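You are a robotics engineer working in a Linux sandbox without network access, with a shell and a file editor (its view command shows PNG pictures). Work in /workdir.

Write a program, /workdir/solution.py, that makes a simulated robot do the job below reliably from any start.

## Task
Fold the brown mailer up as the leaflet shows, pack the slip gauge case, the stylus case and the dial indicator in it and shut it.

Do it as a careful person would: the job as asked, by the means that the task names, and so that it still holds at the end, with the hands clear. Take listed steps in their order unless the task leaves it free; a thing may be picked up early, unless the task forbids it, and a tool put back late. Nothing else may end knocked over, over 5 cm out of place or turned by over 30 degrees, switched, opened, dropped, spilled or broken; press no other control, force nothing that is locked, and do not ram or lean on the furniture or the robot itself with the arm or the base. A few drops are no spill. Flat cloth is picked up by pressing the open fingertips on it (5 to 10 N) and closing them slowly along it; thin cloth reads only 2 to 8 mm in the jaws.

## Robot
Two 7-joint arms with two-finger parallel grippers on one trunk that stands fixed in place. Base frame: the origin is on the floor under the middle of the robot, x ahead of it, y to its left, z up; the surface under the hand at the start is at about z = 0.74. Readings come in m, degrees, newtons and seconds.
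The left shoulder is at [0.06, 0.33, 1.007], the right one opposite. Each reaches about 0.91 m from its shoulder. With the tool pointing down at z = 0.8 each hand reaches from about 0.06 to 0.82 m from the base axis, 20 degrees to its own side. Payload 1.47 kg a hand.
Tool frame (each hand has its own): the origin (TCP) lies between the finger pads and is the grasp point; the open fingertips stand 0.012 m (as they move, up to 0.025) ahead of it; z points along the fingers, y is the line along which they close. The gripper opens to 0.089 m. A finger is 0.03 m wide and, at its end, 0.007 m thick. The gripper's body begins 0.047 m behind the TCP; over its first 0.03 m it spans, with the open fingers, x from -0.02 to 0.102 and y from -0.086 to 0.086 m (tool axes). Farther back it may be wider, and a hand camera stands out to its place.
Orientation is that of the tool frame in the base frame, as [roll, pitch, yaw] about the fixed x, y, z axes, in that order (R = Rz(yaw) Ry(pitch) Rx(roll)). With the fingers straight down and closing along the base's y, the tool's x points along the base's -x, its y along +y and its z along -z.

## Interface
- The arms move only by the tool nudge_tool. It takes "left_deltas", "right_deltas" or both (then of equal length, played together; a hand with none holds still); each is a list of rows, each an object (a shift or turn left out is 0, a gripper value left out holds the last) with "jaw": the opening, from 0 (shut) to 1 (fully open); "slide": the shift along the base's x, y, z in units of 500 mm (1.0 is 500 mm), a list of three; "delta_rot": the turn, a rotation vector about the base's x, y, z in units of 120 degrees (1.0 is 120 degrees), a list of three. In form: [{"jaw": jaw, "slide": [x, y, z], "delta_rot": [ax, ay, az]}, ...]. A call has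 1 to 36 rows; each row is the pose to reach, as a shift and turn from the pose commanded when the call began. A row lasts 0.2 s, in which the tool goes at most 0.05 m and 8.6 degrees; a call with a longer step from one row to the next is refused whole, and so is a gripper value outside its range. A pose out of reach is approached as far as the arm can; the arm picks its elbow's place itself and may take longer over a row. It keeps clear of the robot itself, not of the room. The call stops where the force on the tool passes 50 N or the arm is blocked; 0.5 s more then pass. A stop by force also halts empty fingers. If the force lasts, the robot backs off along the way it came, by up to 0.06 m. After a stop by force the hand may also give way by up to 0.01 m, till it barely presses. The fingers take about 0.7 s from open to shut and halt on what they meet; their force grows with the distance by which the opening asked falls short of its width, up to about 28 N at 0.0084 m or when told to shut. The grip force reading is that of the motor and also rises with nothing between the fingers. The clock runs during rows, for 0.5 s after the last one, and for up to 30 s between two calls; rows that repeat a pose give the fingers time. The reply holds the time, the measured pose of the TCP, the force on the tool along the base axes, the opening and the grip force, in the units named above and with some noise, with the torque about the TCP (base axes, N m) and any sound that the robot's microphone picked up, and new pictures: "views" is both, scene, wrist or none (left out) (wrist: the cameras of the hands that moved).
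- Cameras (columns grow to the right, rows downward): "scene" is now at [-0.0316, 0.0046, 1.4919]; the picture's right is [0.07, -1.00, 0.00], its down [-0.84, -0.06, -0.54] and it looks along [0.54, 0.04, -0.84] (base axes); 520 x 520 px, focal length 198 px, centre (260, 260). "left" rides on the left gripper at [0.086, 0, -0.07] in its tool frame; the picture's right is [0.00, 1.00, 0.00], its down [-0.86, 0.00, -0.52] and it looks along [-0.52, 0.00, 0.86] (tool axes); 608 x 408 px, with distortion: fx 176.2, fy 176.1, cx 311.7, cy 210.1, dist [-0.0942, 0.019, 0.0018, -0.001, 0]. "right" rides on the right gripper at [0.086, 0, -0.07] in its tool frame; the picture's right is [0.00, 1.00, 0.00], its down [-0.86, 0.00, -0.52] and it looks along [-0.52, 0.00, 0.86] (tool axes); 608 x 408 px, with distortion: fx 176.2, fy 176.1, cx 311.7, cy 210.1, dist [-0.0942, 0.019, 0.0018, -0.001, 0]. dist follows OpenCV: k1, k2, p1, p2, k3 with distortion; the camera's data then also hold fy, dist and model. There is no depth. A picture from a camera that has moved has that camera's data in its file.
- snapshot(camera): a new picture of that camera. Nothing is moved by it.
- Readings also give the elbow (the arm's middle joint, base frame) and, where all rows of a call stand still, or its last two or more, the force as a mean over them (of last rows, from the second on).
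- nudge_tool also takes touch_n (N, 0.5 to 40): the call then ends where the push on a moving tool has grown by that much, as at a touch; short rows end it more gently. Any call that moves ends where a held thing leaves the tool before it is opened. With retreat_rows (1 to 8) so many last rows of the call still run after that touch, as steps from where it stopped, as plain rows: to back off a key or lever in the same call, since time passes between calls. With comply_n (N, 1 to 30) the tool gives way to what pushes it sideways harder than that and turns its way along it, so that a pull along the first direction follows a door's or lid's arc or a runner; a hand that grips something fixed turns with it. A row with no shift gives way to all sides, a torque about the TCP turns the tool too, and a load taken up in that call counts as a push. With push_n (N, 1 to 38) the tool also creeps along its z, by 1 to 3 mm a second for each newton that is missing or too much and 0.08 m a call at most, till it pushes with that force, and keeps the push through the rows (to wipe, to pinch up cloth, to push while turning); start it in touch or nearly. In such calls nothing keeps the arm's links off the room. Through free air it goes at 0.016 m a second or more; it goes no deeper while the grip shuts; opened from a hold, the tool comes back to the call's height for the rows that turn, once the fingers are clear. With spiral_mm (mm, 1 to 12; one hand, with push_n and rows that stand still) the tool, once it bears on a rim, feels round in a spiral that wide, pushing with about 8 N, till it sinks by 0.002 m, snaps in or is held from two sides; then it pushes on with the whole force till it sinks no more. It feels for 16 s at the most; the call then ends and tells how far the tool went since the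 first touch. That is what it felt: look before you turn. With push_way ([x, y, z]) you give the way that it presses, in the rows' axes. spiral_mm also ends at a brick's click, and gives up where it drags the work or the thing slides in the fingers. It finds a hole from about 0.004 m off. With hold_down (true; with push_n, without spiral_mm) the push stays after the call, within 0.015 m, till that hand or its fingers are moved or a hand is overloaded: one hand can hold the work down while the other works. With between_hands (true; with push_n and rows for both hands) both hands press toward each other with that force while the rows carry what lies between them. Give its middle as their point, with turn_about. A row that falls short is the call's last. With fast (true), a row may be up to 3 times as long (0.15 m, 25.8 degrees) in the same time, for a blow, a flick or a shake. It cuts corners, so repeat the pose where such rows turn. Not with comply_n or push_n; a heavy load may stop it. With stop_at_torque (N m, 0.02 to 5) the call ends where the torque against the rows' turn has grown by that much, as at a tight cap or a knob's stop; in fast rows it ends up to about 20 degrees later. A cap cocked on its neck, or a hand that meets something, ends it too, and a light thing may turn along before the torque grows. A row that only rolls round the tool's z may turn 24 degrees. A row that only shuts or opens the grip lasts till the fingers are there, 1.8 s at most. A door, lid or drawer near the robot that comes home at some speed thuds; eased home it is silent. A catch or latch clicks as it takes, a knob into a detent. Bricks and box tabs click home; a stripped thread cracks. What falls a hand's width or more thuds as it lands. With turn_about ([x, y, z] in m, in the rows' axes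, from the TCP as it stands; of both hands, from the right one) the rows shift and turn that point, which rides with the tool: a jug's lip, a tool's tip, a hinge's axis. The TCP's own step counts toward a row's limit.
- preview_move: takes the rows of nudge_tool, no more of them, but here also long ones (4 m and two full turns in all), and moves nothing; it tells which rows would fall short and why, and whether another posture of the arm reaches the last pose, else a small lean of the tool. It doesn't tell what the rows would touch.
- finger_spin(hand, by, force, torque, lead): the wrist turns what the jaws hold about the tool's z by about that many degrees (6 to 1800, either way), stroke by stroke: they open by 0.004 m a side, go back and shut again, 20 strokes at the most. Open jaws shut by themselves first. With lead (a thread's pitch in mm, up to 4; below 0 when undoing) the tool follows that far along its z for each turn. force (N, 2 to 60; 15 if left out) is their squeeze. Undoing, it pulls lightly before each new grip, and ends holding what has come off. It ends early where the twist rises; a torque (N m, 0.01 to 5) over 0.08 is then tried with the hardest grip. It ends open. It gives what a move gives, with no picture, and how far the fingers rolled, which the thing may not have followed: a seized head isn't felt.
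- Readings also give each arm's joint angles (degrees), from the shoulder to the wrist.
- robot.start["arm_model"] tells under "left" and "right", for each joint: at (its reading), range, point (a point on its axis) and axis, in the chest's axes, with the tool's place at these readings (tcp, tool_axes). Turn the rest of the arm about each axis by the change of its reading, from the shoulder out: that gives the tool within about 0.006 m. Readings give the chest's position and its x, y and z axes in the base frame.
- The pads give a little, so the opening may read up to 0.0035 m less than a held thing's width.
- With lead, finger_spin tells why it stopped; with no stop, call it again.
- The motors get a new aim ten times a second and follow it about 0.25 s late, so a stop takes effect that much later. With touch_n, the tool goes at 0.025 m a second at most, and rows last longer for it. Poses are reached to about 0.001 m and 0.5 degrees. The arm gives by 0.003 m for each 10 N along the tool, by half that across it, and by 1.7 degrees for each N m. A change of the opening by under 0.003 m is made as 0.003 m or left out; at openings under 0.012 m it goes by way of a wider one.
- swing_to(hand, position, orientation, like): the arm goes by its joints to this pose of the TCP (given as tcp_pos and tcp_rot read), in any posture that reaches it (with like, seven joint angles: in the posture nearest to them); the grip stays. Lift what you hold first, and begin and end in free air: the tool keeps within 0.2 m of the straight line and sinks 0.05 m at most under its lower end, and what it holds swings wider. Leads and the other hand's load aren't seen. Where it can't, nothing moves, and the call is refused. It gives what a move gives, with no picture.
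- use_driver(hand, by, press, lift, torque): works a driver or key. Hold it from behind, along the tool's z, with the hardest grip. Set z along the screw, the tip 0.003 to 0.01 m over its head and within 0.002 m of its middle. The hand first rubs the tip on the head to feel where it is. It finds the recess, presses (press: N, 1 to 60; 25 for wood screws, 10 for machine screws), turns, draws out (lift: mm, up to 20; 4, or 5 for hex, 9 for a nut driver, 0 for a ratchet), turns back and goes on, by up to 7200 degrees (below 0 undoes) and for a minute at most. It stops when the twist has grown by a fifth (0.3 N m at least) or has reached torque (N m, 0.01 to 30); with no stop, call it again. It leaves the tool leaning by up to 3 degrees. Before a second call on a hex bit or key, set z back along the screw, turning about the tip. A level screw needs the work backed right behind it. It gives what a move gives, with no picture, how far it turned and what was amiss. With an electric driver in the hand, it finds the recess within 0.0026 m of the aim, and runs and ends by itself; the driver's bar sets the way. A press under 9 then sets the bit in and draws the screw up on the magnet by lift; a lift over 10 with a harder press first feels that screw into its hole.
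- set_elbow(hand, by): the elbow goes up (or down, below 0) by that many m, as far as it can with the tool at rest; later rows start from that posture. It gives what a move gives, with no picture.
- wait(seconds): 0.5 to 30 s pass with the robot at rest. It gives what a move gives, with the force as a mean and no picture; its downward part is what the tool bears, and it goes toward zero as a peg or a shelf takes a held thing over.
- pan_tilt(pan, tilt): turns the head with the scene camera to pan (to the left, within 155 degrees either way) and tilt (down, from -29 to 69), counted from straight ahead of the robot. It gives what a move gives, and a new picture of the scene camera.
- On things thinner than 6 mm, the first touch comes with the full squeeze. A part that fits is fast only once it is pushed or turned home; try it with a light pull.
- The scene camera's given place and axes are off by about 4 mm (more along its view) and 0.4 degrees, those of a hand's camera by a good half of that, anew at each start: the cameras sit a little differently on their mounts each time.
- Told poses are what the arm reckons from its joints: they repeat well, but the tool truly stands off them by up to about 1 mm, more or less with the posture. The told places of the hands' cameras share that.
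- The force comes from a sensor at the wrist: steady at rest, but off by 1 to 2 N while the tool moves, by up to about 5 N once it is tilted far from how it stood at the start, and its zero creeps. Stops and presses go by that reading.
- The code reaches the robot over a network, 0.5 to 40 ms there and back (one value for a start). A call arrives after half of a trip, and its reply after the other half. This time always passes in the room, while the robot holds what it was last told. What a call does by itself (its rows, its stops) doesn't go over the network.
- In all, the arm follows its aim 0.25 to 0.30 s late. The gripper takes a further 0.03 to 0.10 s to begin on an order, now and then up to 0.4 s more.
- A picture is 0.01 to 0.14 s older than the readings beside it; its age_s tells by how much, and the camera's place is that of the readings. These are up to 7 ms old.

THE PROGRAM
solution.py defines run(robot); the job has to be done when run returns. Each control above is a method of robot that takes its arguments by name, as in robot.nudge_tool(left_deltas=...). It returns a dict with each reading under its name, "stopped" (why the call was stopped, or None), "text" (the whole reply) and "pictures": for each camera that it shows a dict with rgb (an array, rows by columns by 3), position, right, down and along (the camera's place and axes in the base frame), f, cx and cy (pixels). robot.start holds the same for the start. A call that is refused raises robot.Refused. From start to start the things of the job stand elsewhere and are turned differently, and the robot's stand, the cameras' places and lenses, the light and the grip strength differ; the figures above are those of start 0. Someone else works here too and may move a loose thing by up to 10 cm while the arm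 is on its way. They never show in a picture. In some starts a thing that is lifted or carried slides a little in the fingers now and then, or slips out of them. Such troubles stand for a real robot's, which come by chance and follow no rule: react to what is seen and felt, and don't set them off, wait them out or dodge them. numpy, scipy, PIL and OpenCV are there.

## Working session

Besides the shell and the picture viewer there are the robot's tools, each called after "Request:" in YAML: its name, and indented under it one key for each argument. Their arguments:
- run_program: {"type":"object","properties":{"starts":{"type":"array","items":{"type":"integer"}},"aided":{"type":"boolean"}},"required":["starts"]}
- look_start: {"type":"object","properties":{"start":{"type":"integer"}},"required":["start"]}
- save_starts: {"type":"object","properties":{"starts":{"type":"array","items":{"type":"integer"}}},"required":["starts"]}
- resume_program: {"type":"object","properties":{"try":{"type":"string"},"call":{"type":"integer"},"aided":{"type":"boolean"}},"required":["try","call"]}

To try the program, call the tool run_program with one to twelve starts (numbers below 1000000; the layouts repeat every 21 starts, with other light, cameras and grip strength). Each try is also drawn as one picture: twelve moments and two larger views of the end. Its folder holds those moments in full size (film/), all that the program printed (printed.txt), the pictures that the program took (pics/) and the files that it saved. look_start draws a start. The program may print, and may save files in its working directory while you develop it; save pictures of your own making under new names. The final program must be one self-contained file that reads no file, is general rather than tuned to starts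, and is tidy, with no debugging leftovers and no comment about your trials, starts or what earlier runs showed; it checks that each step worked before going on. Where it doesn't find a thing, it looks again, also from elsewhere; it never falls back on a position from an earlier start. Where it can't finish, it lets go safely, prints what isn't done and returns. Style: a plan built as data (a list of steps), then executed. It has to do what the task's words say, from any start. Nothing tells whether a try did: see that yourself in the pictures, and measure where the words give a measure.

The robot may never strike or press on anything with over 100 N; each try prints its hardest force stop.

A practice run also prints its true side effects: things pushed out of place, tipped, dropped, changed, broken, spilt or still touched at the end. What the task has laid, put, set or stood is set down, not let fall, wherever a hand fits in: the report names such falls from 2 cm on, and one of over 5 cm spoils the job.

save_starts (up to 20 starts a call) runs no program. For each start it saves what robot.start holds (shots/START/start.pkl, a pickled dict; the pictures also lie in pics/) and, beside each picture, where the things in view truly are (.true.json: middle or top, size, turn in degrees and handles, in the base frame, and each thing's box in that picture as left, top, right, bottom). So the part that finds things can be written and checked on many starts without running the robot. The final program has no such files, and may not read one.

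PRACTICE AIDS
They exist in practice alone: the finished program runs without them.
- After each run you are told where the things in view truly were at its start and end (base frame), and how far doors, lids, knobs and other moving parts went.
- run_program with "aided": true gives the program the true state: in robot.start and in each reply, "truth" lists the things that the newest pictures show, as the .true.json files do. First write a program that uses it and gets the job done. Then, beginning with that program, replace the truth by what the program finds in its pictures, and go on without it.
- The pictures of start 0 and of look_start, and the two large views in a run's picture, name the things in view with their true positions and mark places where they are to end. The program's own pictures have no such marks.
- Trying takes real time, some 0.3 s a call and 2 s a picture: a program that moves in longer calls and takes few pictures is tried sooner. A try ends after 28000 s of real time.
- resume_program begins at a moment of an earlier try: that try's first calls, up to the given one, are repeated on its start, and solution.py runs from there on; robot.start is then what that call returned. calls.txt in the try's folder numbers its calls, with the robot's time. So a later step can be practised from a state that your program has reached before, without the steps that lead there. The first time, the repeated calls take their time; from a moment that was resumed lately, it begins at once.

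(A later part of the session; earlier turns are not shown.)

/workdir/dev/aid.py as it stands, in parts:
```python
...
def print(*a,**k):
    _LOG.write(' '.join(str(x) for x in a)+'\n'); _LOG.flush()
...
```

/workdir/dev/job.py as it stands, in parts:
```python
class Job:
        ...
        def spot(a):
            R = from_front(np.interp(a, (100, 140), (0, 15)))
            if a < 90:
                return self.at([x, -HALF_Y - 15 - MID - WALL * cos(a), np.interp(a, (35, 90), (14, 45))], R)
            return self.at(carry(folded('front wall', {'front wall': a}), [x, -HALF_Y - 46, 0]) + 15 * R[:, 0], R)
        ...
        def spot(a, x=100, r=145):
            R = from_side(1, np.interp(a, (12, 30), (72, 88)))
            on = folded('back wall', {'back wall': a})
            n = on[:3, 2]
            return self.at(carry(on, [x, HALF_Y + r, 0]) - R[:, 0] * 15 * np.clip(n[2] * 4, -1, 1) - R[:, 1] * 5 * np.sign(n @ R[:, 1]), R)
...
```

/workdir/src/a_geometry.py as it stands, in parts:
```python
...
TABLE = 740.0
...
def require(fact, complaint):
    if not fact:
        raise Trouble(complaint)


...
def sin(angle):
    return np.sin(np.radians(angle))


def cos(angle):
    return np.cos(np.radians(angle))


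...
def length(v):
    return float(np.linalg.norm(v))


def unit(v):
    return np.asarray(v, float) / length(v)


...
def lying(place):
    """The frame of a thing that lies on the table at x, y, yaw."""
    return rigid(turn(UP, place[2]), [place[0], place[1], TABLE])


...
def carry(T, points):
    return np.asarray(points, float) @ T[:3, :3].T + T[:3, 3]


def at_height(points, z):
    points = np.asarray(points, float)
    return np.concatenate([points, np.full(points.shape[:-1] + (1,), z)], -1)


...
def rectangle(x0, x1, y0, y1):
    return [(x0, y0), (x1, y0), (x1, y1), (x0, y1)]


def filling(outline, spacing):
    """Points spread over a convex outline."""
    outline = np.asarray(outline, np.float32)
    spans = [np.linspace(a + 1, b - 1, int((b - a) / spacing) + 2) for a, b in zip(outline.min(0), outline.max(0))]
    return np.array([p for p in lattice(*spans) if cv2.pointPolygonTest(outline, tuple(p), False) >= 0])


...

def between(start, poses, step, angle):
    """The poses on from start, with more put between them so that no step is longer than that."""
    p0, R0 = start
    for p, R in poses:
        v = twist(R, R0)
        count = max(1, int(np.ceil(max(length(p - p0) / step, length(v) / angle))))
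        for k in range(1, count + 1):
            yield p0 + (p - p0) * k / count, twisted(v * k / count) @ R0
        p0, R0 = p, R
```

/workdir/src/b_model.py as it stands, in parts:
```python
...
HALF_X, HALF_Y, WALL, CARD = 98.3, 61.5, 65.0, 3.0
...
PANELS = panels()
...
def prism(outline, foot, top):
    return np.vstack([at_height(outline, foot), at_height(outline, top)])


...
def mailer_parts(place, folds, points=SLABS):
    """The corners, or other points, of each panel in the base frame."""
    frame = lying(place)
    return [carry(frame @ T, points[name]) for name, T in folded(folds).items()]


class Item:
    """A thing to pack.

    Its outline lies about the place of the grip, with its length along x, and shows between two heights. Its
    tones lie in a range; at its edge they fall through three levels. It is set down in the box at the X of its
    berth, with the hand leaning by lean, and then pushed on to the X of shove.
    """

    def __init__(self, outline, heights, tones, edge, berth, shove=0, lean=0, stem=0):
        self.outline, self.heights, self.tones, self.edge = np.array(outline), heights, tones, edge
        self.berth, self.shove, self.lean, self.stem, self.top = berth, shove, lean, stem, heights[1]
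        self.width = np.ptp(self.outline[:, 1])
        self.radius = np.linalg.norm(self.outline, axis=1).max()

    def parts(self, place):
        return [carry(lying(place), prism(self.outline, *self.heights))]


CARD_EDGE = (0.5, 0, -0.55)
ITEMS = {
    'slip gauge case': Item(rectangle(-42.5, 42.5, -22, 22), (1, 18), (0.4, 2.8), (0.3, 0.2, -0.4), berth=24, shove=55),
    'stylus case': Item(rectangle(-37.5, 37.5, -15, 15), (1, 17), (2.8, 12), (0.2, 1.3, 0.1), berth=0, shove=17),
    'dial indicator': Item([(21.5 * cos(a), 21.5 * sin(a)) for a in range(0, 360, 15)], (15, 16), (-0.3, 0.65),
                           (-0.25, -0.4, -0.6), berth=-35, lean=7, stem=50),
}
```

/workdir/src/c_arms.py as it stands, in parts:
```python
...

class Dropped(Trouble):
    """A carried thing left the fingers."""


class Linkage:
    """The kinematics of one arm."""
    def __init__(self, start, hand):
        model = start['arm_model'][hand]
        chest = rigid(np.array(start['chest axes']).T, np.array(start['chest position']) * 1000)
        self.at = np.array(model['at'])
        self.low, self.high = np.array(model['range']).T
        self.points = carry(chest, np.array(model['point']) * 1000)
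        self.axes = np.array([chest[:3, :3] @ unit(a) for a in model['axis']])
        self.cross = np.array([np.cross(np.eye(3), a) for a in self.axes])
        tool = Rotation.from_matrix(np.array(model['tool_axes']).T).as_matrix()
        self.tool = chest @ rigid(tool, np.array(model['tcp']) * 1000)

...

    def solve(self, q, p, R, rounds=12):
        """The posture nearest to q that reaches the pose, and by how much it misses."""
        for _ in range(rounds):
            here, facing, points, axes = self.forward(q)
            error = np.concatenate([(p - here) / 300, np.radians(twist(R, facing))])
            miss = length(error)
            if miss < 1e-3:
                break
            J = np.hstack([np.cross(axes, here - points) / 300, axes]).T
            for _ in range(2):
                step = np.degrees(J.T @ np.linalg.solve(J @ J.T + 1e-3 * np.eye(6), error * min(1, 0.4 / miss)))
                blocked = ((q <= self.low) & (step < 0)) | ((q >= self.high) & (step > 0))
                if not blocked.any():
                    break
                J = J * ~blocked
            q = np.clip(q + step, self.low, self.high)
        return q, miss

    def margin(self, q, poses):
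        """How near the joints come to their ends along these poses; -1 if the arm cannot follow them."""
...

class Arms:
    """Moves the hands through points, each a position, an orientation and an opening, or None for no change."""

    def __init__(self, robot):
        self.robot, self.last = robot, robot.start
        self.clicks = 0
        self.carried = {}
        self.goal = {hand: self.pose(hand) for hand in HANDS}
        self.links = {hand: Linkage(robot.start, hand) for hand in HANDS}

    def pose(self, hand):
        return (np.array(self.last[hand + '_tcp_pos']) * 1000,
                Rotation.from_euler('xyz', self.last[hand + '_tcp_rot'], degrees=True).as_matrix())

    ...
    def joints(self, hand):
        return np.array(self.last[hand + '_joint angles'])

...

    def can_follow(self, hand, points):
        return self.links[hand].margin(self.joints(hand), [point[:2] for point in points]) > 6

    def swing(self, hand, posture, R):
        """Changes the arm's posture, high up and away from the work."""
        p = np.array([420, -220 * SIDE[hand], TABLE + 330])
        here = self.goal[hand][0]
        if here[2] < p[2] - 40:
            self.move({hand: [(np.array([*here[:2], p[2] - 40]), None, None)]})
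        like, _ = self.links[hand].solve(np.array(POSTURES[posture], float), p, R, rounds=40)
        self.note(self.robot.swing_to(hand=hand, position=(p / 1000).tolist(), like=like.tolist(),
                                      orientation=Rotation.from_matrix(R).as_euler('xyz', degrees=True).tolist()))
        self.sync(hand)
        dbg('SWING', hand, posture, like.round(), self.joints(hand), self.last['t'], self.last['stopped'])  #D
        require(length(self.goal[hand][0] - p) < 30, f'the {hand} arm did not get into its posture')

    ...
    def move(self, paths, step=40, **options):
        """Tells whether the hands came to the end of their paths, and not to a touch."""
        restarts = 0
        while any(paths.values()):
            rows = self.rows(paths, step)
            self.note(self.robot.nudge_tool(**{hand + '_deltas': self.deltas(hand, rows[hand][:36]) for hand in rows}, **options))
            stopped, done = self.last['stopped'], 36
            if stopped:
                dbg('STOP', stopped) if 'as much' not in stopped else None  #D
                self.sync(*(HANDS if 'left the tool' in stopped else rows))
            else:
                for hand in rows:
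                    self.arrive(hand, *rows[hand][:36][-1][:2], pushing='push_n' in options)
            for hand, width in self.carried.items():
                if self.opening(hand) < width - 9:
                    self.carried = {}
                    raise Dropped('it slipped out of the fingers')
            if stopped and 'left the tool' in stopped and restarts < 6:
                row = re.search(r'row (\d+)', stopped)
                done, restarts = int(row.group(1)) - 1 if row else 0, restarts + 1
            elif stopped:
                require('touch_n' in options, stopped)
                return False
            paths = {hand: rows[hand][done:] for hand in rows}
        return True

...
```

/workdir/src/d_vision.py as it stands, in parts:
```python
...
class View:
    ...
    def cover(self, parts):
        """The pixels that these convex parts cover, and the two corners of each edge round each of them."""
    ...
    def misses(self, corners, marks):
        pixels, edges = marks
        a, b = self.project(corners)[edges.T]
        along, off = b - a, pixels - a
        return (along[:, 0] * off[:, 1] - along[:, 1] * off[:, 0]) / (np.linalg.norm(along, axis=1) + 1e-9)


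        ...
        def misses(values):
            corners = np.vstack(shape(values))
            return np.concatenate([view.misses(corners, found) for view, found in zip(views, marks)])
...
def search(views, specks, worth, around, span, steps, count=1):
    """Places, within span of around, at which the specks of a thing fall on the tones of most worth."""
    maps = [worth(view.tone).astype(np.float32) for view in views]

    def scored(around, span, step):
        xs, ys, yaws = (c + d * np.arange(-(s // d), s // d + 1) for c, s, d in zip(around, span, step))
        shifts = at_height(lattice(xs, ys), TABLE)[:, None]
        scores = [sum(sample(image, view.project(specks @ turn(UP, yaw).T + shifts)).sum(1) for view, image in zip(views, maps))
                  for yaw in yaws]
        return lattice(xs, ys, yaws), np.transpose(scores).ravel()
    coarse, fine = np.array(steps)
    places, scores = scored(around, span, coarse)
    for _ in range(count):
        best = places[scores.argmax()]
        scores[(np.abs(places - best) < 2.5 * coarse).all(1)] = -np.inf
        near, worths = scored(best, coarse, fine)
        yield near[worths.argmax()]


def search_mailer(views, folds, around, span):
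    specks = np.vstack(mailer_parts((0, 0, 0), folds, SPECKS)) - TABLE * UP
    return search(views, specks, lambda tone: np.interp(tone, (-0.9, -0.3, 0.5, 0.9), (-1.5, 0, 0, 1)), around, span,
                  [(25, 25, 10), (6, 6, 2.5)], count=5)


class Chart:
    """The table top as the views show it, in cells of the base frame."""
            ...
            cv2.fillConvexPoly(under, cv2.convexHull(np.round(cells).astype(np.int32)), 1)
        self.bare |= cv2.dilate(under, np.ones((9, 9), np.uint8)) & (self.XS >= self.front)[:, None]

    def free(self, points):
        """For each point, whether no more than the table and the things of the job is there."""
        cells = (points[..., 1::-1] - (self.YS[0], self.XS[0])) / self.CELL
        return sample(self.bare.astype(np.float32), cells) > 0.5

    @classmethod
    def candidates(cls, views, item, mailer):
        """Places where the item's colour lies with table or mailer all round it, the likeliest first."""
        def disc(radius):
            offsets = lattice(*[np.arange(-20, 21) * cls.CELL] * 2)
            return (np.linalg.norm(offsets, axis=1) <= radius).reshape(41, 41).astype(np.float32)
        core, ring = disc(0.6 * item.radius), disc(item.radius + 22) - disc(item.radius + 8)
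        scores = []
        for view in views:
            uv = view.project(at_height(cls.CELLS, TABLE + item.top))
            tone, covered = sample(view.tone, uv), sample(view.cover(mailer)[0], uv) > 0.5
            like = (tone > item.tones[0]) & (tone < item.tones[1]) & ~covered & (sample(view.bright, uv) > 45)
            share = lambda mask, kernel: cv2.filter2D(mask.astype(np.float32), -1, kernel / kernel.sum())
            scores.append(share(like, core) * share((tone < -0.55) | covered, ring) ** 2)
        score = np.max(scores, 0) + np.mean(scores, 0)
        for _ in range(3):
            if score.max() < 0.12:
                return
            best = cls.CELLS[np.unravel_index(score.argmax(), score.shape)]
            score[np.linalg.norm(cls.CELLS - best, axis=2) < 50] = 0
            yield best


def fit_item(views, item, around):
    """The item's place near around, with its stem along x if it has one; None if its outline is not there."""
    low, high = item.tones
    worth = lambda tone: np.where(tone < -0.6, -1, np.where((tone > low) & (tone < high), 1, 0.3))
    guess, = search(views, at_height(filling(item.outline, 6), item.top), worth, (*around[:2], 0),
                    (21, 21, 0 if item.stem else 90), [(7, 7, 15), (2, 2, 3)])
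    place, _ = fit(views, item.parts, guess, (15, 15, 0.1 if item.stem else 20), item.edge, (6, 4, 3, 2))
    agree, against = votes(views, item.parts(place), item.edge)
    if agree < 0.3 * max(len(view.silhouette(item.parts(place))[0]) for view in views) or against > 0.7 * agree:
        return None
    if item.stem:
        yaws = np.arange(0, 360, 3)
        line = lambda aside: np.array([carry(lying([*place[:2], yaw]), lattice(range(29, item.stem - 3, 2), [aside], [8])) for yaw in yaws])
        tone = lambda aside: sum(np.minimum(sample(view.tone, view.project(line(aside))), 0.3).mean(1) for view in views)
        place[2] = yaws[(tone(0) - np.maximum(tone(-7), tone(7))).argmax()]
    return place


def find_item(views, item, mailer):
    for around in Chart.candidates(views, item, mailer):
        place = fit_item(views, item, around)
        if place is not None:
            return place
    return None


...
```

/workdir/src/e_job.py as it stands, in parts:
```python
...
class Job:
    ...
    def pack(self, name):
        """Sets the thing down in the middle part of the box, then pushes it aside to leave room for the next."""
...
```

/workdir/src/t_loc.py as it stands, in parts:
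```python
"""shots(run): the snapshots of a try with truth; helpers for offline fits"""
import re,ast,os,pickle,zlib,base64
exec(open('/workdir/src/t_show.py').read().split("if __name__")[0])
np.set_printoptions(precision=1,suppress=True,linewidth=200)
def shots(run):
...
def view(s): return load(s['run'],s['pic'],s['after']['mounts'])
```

View /tmp/o.png

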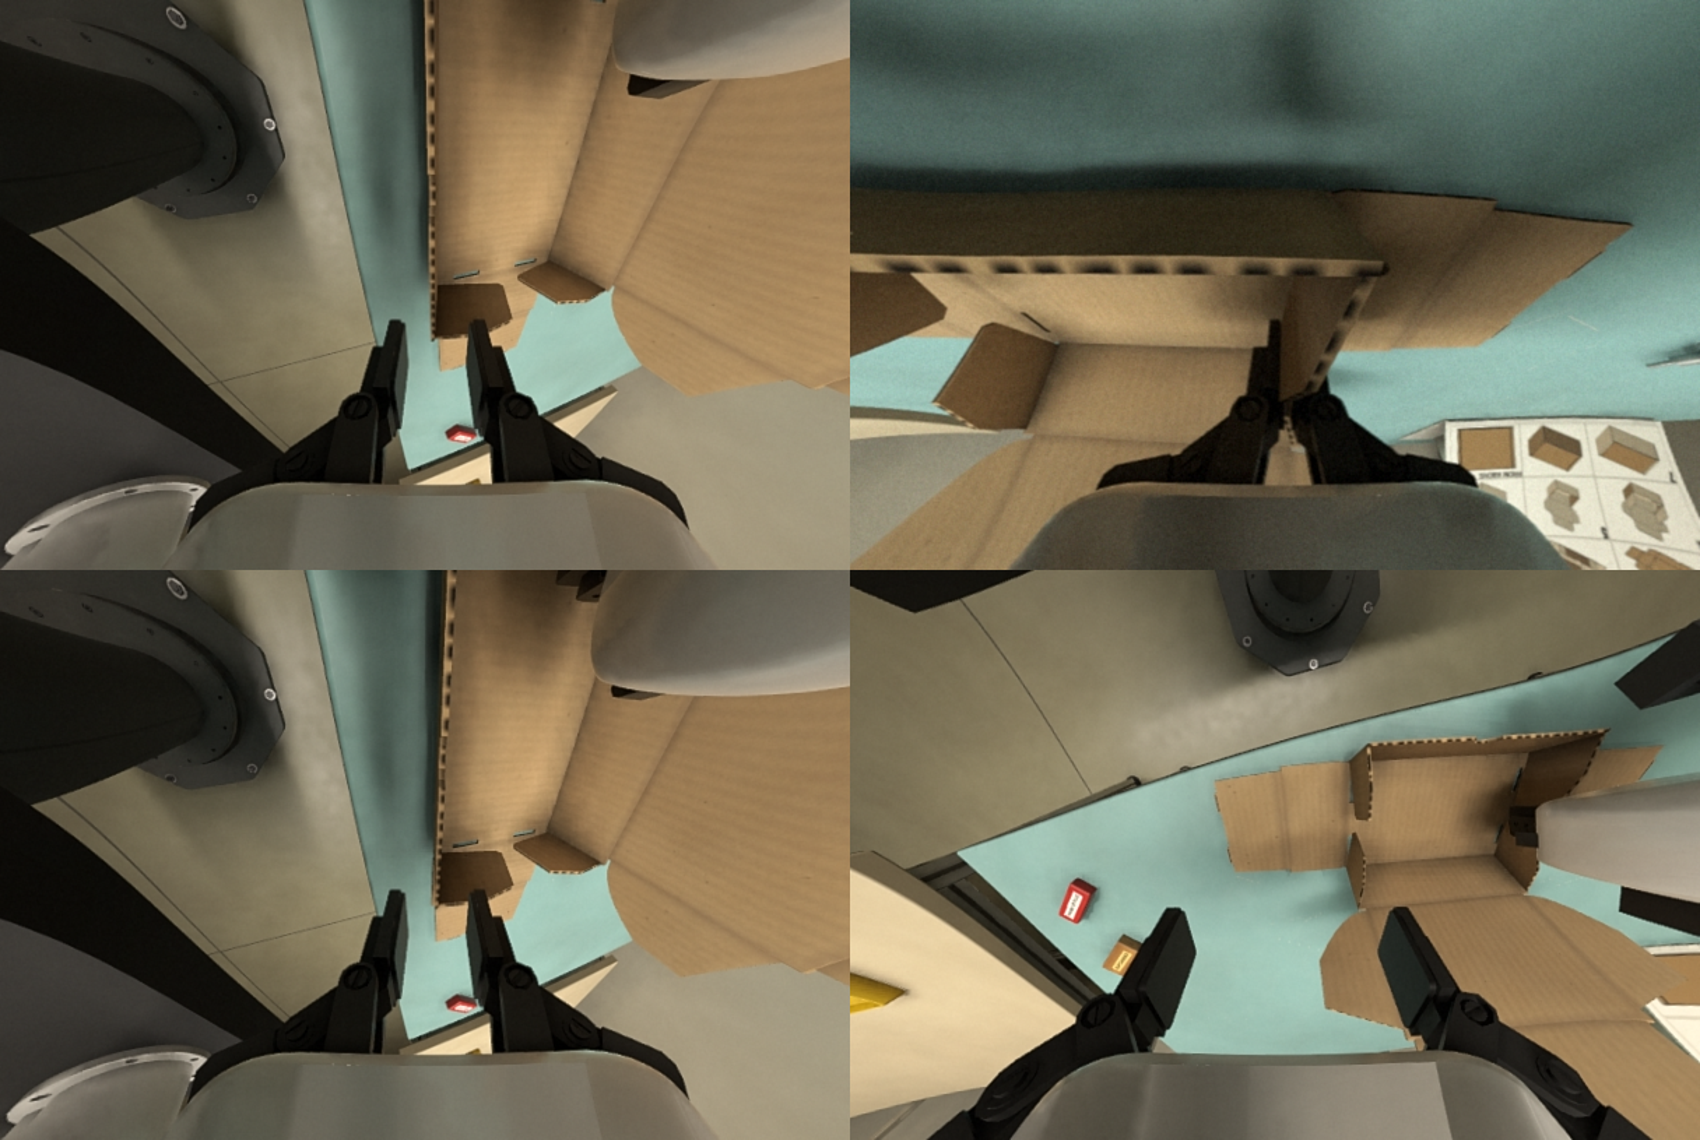

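```bash
cd /workdir/src; python3 - <<'E'
def edit(path,pairs):
    s=open(path).read()
    for a,b in pairs:
        assert s.count(a)==1,(path,a,s.count(a))
        s=s.replace(a,b)
    open(path,'w').write(s)
def cut(path,a,b,new):
    s=open(path).read(); i=s.index(a); j=s.index(b,i) if b else len(s)
    open(path,'w').write(s[:i]+new+s[j:])

edit('a_geometry.py',[('import re\n','import re\nfrom collections import namedtuple\n')])
cut('b_model.py','class Item:',None,'''class Item:
    """A thing to pack.

    Its outline lies about the place of the grip, with its length along x, and shows between two heights. On the
    table its tones lie in a range and fall through three levels at its edge; against card a part of them, its
    tints, stands out. It is set down in the box at the X of its berth, with the hand leaning by lean, and pushed
    on to the X of its rest.
    """

    def __init__(self, outline, heights, tones, edge, tints, berth, rest, lean=0, stem=0):
        self.outline, self.heights, self.tones, self.edge, self.tints = np.array(outline), heights, tones, edge, tints
        self.berth, self.rest, self.lean, self.stem, self.top = berth, rest, lean, stem, heights[1]
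        self.width = np.ptp(self.outline[:, 1])
        self.radius = np.linalg.norm(self.outline, axis=1).max()

    def parts(self, place):
        return [carry(lying(place), prism(self.outline, *self.heights))]


CARD_EDGE = (0.5, 0, -0.55)
ITEMS = {
    'slip gauge case': Item(rectangle(-42.5, 42.5, -22, 22), (1, 18), (0.4, 2.8), (0.3, 0.2, -0.4), (1.3, 2.5), berth=24, rest=58),
    'stylus case': Item(rectangle(-37.5, 37.5, -15, 15), (1, 17), (2.8, 12), (0.2, 1.3, 0.1), (2.6, 12), berth=-1, rest=19),
    'dial indicator': Item([(21.5 * cos(a), 21.5 * sin(a)) for a in range(0, 360, 15)], (15, 16), (-0.3, 0.65),
                           (-0.25, -0.4, -0.6), (-0.3, 0.55), berth=-35, rest=-35, lean=7, stem=50),
}
''')
edit('c_arms.py',[('''class Dropped(Trouble):
    """A carried thing left the fingers."""


''',''),
('''            for hand, width in self.carried.items():
                if self.opening(hand) < width - 9:
                    self.carried = {}
                    raise Dropped('it slipped out of the fingers')
''','''            for hand, name in self.carried.items():
                require(self.opening(hand) > ITEMS[name].width - 9, f'the {name} slipped out of the fingers')
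'''),
('''    def can_follow(self, hand, points):
        return self.links[hand].margin(self.joints(hand), [point[:2] for point in points]) > 6

''','''    def within(self, hand, spot, reach):
        """The spot, drawn in till it is no further than that from the shoulder."""
        arm = spot[:2] - self.links[hand].shoulder
        return spot[:2] - unit(arm) * max(0, length(arm) - reach)

'''),
("self.move({hand: [(np.array([*here[:2], p[2] - 40]), None, None)]})","self.move({hand: [(np.array([*self.within(hand, here, 630), p[2] - 40]), None, None)]})"),
("        self.axes = np.array([chest","        self.shoulder = self.points[1, :2]\n        self.axes = np.array([chest"),
("like, _ = self.links","like = self.links"),
('''        """The posture nearest to q that reaches the pose, and by how much it misses."""
        for _ in range(rounds):''','''        """The posture nearest to q that reaches the pose."""
        for _ in range(40):'''),
("def solve(self, q, p, R, rounds=12):","def solve(self, q, p, R):"),(", p, R, rounds=40)",", p, R)"),
])
cut('c_arms.py','        return q, miss\n','\n\nclass Arms','        return q\n')
cut('a_geometry.py','\n\ndef between(',None,'')

edit('d_vision.py',[
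('''on the tones of most worth."""
    maps = [worth(view.tone).astype(np.float32) for view in views]''','''on the pixels of most worth, each with their mean worth."""
    maps = [worth(view).astype(np.float32) for view in views]'''),
("        yield near[worths.argmax()]","        yield near[worths.argmax()], worths.max() / len(specks) / len(views)"),
('''    return search(views, specks, lambda tone: np.interp(tone, (-0.9, -0.3, 0.5, 0.9), (-1.5, 0, 0, 1)), around, span,
                  [(25, 25, 10), (6, 6, 2.5)], count=5)''','''    worth = lambda view: np.interp(view.tone, (-0.9, -0.3, 0.5, 0.9), (-1.5, 0, 0, 1))
    return [place for place, _ in search(views, specks, worth, around, span, [(25, 25, 10), (6, 6, 2.5)], count=5)]'''),
('''    def candidates(cls, views, item, mailer):
        """Places where''','''    def candidates(cls, views, item, mailer, allowed):
        """Allowed cells where'''),
("score = np.max(scores, 0) + np.mean(scores, 0)","score = (np.max(scores, 0) + np.mean(scores, 0)) * allowed"),
('''    @classmethod
''','''    def near(self, place, radius):
        return (self.bare > 0) & (np.linalg.norm(self.CELLS - place[:2], axis=2) < radius)

    @classmethod
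'''),
('''    worth = lambda tone: np.where(tone < -0.6, -1, np.where((tone > low) & (tone < high), 1, 0.3))
    guess, = search(views, at_height(filling(item.outline, 6), item.top), worth, (*around[:2], 0),
                    (21, 21, 0 if item.stem else 90), [(7, 7, 15), (2, 2, 3)])''','''    worth = lambda view: np.where(view.tone < -0.6, -1, np.where((view.tone > low) & (view.tone < high), 1, 0.3))
    guess, _ = next(search(views, at_height(filling(item.outline, 6), item.top), worth, (*around[:2], 0),
                           (21, 21, 0 if item.stem else 90), [(7, 7, 15), (2, 2, 3)]))'''),
('''def find_item(views, item, mailer):
    for around in Chart.candidates(views, item, mailer):
        place = fit_item(views, item, around)
        if place is not None:
            return place
    return None
''','''def find_item(views, item, mailer, allowed):
    for around in Chart.candidates(views, item, mailer, allowed):
        place = fit_item(views, item, around)
        if place is not None:
            return place
    return None


def find_packed(views, item, box, folds):
    """The item's place in the frame of the open box, or None if the hand cameras don't show it there."""
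    low, high = item.tints
    panels = dict(zip(PANELS, mailer_parts(box, folds)))
    opening = carry(lying(box), at_height(rectangle(-HALF_X, HALF_X, -HALF_Y, HALF_Y), WALL))

    def worth(view):
        hidden = view.cover([panels['front wall'], panels[f'{view.camera} inner wall']])[0]
        return np.where((view.tone > low) & (view.tone < high), 1, -0.4) * view.cover([opening])[0] * (1 - hidden)
    place, score = next(search(views, at_height(filling(item.outline, 3), CARD + item.top), worth, box,
                               (48, 78, 0 if item.stem else 90), [(6, 6, 15), (1, 1, 3)]))
    place = np.array([*carry(np.linalg.inv(lying(box)), [*place[:2], TABLE])[:2], place[2] - box[2]])
    dbg('  inbox', place.round(), round(score, 2))  #D
    return place if score > 0.25 else None
'''),
])
E
cat > /tmp/t11.py <<'E'
exec(open('/workdir/src/t_loc.py').read())
import glob as G,time
_g=G.glob; G.glob=lambda p,_g=_g: sorted(_g(p))
out=[]
def dbg(*a): out.append(f'{a[1]}{a[2]:.2f}')
for run in '047_start11 047_start2 047_start21 047_start3 047_start7 047_start8'.split():
    S=shots(run)
    for step in (17,18,19,20):
        ss=[s for s in S if s['step']==step][:2 if step==20 else 1]; vs=[view(s) for s in ss]; out.clear(); t=time.time()
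        for it in ITEMS.values(): find_packed(vs,it,ss[0]['after']['place'] if step<20 else ss[0]['job']['place'],ss[0]['job']['folds'])
        tr=[carry(np.linalg.inv(lying(ss[0]['job']['place'])),np.array(ss[0]['th'][n]['centre'])*1000)[:2].round() for n in ITEMS if n in ss[0]['th']] if step==20 else ''
        print(run,step,*out,*tr,round(time.time()-t,1))
E
timeout 400 python3 /tmp/t11.py
```

```text
047_start11 17 [-84.  22.  69.]0.58 [ 84. -54.  15.]-0.00 [ 84. -54.  -9.]-0.01 0.9
047_start11 18 [ 63.   4. -90.]0.61 [ 84. -54.  18.]-0.00 [ 84. -54.  -9.]-0.01 0.7
047_start11 19 [ 82. -20.   0.]0.82 [ 21.  -1. -90.]0.51 [23. -1. -3.]0.08 0.7
047_start11 20 [ 63.   4. -90.]0.62 [ 24.  -0. -90.]0.49 [-33.   9.  12.]0.96 [61.  2.] [22.  2.] [-34.  -5.] 1.3
047_start2 17 [-84. -12. -60.]0.54 [ 84. -54.  18.]-0.00 [ 84. -54.  -9.]-0.02 0.6
047_start2 18 [ 23. -19. -90.]0.46 [ 84. -54.  24.]-0.00 [ 84. -54.  -6.]-0.02 0.7
047_start2 19 [84. 14. 21.]0.70 [ -1.  -4. -90.]0.45 [ 4. -2. -3.]0.06 0.7
047_start2 20 [64. -0. -3.]0.41 [  4.  -3. -93.]0.42 [-35.  -4.  -9.]0.97 [ 39. -19.] [ 2. -1.] [-36.   9.] 1.4
047_start21 17 [-84. -17. -60.]0.52 [ 84. -55.  15.]-0.00 [ 84. -55. -12.]-0.02 0.6
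047_start21 18 [ 62.   2. -90.]0.54 [ 84. -54.  21.]-0.00 [ 84. -54.  -6.]-0.02 0.6
047_start21 19 [ 84. -17.   3.]0.80 [ 19.  -1. -90.]0.49 [22.  3.  0.]0.12 0.6
047_start21 20 [ 61.   2. -90.]0.60 [ 22.   0. -90.]0.47 [-34.  -5.  -9.]0.99 [60.  5.] [21.  4.] [-35.  10.] 1.2
047_start3 17 [-84. -18. -60.]0.52 [ 84. -54.  15.]-0.00 [ 84. -54.  -9.]-0.02 0.6
047_start3 18 [ 62.   6. -87.]0.55 [ 84. -54.  18.]-0.00 [ 84. -54.  -9.]-0.02 0.6
047_start3 19 [ 82. -16.   3.]0.83 [ 22.   6. -87.]0.47 [22.  5.  3.]0.04 0.6
047_start3 20 [ 61.   7. -87.]0.61 [23.  5. 93.]0.46 [-36.  10. -15.]0.99 [59.  8.] [21.  8.] [-36.  -5.] 1.3
047_start7 17 [-84. -20. -60.]0.51 [ 84. -54.  21.]-0.00 [ 84. -54.  -6.]-0.02 0.7
047_start7 18 [ 60.   7. -90.]0.57 [ 84. -54.  18.]-0.00 [ 84. -54.  -9.]-0.01 0.6
047_start7 19 [ 83.  20. -12.]0.75 [21.  0. 90.]0.45 [23.  3.  0.]0.13 0.7
047_start7 20 [ 62.   5. -90.]0.57 [ 23.  -1. -90.]0.41 [-35.  -4.  -3.]1.00 [60.  4.] [23.  2.] [-35.   8.] 1.2
047_start8 17 [-84. -12. -57.]0.54 [ 84. -54.  18.]0.00 [ 84. -54.  -9.]-0.02 0.6
047_start8 18 [ 60.   4. -90.]0.63 [ 84. -54.  15.]-0.00 [ 84. -54. -12.]-0.02 0.6
047_start8 19 [ 79. -18.   0.]0.84 [ 20.  -1. -90.]0.50 [21.  2.  3.]0.01 0.7
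047_start8 20 [ 60.   3. -90.]0.63 [ 22.   0. -90.]0.47 [-35.   9. -12.]0.98 [59.  7.] [22.  3.] [-35.  -4.] 1.3
```

```bash
cd /workdir/src; python3 - <<'E'
s=open('d_vision.py').read()
s=s.replace("opening = carry(lying(box), at_height(rectangle(-HALF_X, HALF_X, -HALF_Y, HALF_Y), WALL))","room = carry(lying(box), at_height(rectangle(-88, 88, -58, 58), CARD + item.top))")
s=s.replace("return np.where((view.tone > low) & (view.tone < high), 1, -0.4) * view.cover([opening])[0] * (1 - hidden)","return np.where(hidden, -0.1, np.where((view.tone > low) & (view.tone < high) & (view.cover([room])[0] > 0), 1, -0.4))")
s=s.replace("(48, 78, 0 if item.stem else 90)","(36, 66, 0 if item.stem else 90)")
open('d_vision.py','w').write(s)
E
timeout 400 python3 /tmp/t11.py | cut -c1-130
```

```text
047_start11 17 [-70.   6. -90.]0.05 [ 65. -42.  30.]-0.19 [ 72. -42.   9.]-0.20 0.5
047_start11 18 [ 63.   4. -90.]0.60 [ 66. -42.  30.]-0.19 [ 72. -42.   9.]-0.20 0.5
047_start11 19 [ 65.   1. -90.]0.66 [ 21.  -1. -90.]0.51 [23. -1. -3.]0.08 0.5
047_start11 20 [ 63.   4. -90.]0.62 [ 24.  -0. -90.]0.49 [-33.   9.  12.]0.96 [61.  2.] [22.  2.] [-34.  -5.] 0.9
047_start2 17 [-72.   7. -81.]0.04 [ 66. -42.  30.]-0.20 [ 72. -42.   9.]-0.20 0.5
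047_start2 18 [ 23. -19.  90.]0.43 [ 66. -42.  30.]-0.20 [ 72. -42.  15.]-0.20 0.5
047_start2 19 [ 67.  -0. -90.]0.36 [ -1.  -4. -90.]0.45 [ 4. -2. -3.]0.06 0.5
047_start2 20 [ 40. -19. -93.]0.35 [  4.  -3. -93.]0.42 [-35.  -4.  -9.]0.97 [ 39. -19.] [ 2. -1.] [-36.   9.] 0.9
047_start21 17 [-71.   1. -96.]0.03 [ 66. -42.  30.]-0.20 [ 72. -43.   0.]-0.20 0.5
047_start21 18 [ 62.   2. -90.]0.53 [ 66. -42.  33.]-0.20 [ 72. -42.  15.]-0.20 0.5
047_start21 19 [ 60.   2. -90.]0.62 [ 19.  -1. -90.]0.49 [22.  3.  0.]0.12 0.5
047_start21 20 [ 61.   2. -90.]0.60 [ 22.   0. -90.]0.47 [-34.  -5.  -9.]0.99 [60.  5.] [21.  4.] [-35.  10.] 0.9
047_start3 17 [-72.   0. -90.]0.03 [ 66. -42.  30.]-0.19 [ 72. -42.   9.]-0.20 0.5
047_start3 18 [ 62.   6. -87.]0.54 [ 65. -42.  30.]-0.19 [ 72. -42.   9.]-0.20 0.5
047_start3 19 [ 63.   7. -87.]0.62 [ 22.   6. -87.]0.47 [22.  5.  3.]0.04 0.5
047_start3 20 [ 61.   7. -87.]0.61 [23.  5. 93.]0.46 [-36.  10. -15.]0.99 [59.  8.] [21.  8.] [-36.  -5.] 1.0
047_start7 17 [-72.   1. -96.]0.03 [ 66. -42.  30.]-0.20 [ 72. -42.  12.]-0.20 0.5
047_start7 18 [ 60.   7. -90.]0.57 [ 65. -42.  30.]-0.19 [ 72. -42.   0.]-0.20 0.5
047_start7 19 [61.  4. 90.]0.58 [21.  0. 90.]0.45 [23.  3.  0.]0.13 0.5
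047_start7 20 [ 62.   5. -90.]0.57 [ 23.  -1. -90.]0.41 [-35.  -4.  -3.]1.00 [60.  4.] [23.  2.] [-35.   8.] 1.0
047_start8 17 [-71.   1. -96.]0.04 [ 64. -42.  30.]-0.19 [ 72. -42.   0.]-0.20 0.5
047_start8 18 [ 60.   4. -90.]0.63 [ 65. -42.  30.]-0.20 [ 72. -42.   9.]-0.20 0.5
047_start8 19 [ 59.   4. -90.]0.66 [ 20.  -1. -90.]0.50 [21.  2.  3.]0.01 0.5
047_start8 20 [ 60.   3. -90.]0.63 [ 22.   0. -90.]0.47 [-35.   9. -12.]0.98 [59.  7.] [22.  3.] [-35.  -4.] 0.9
```

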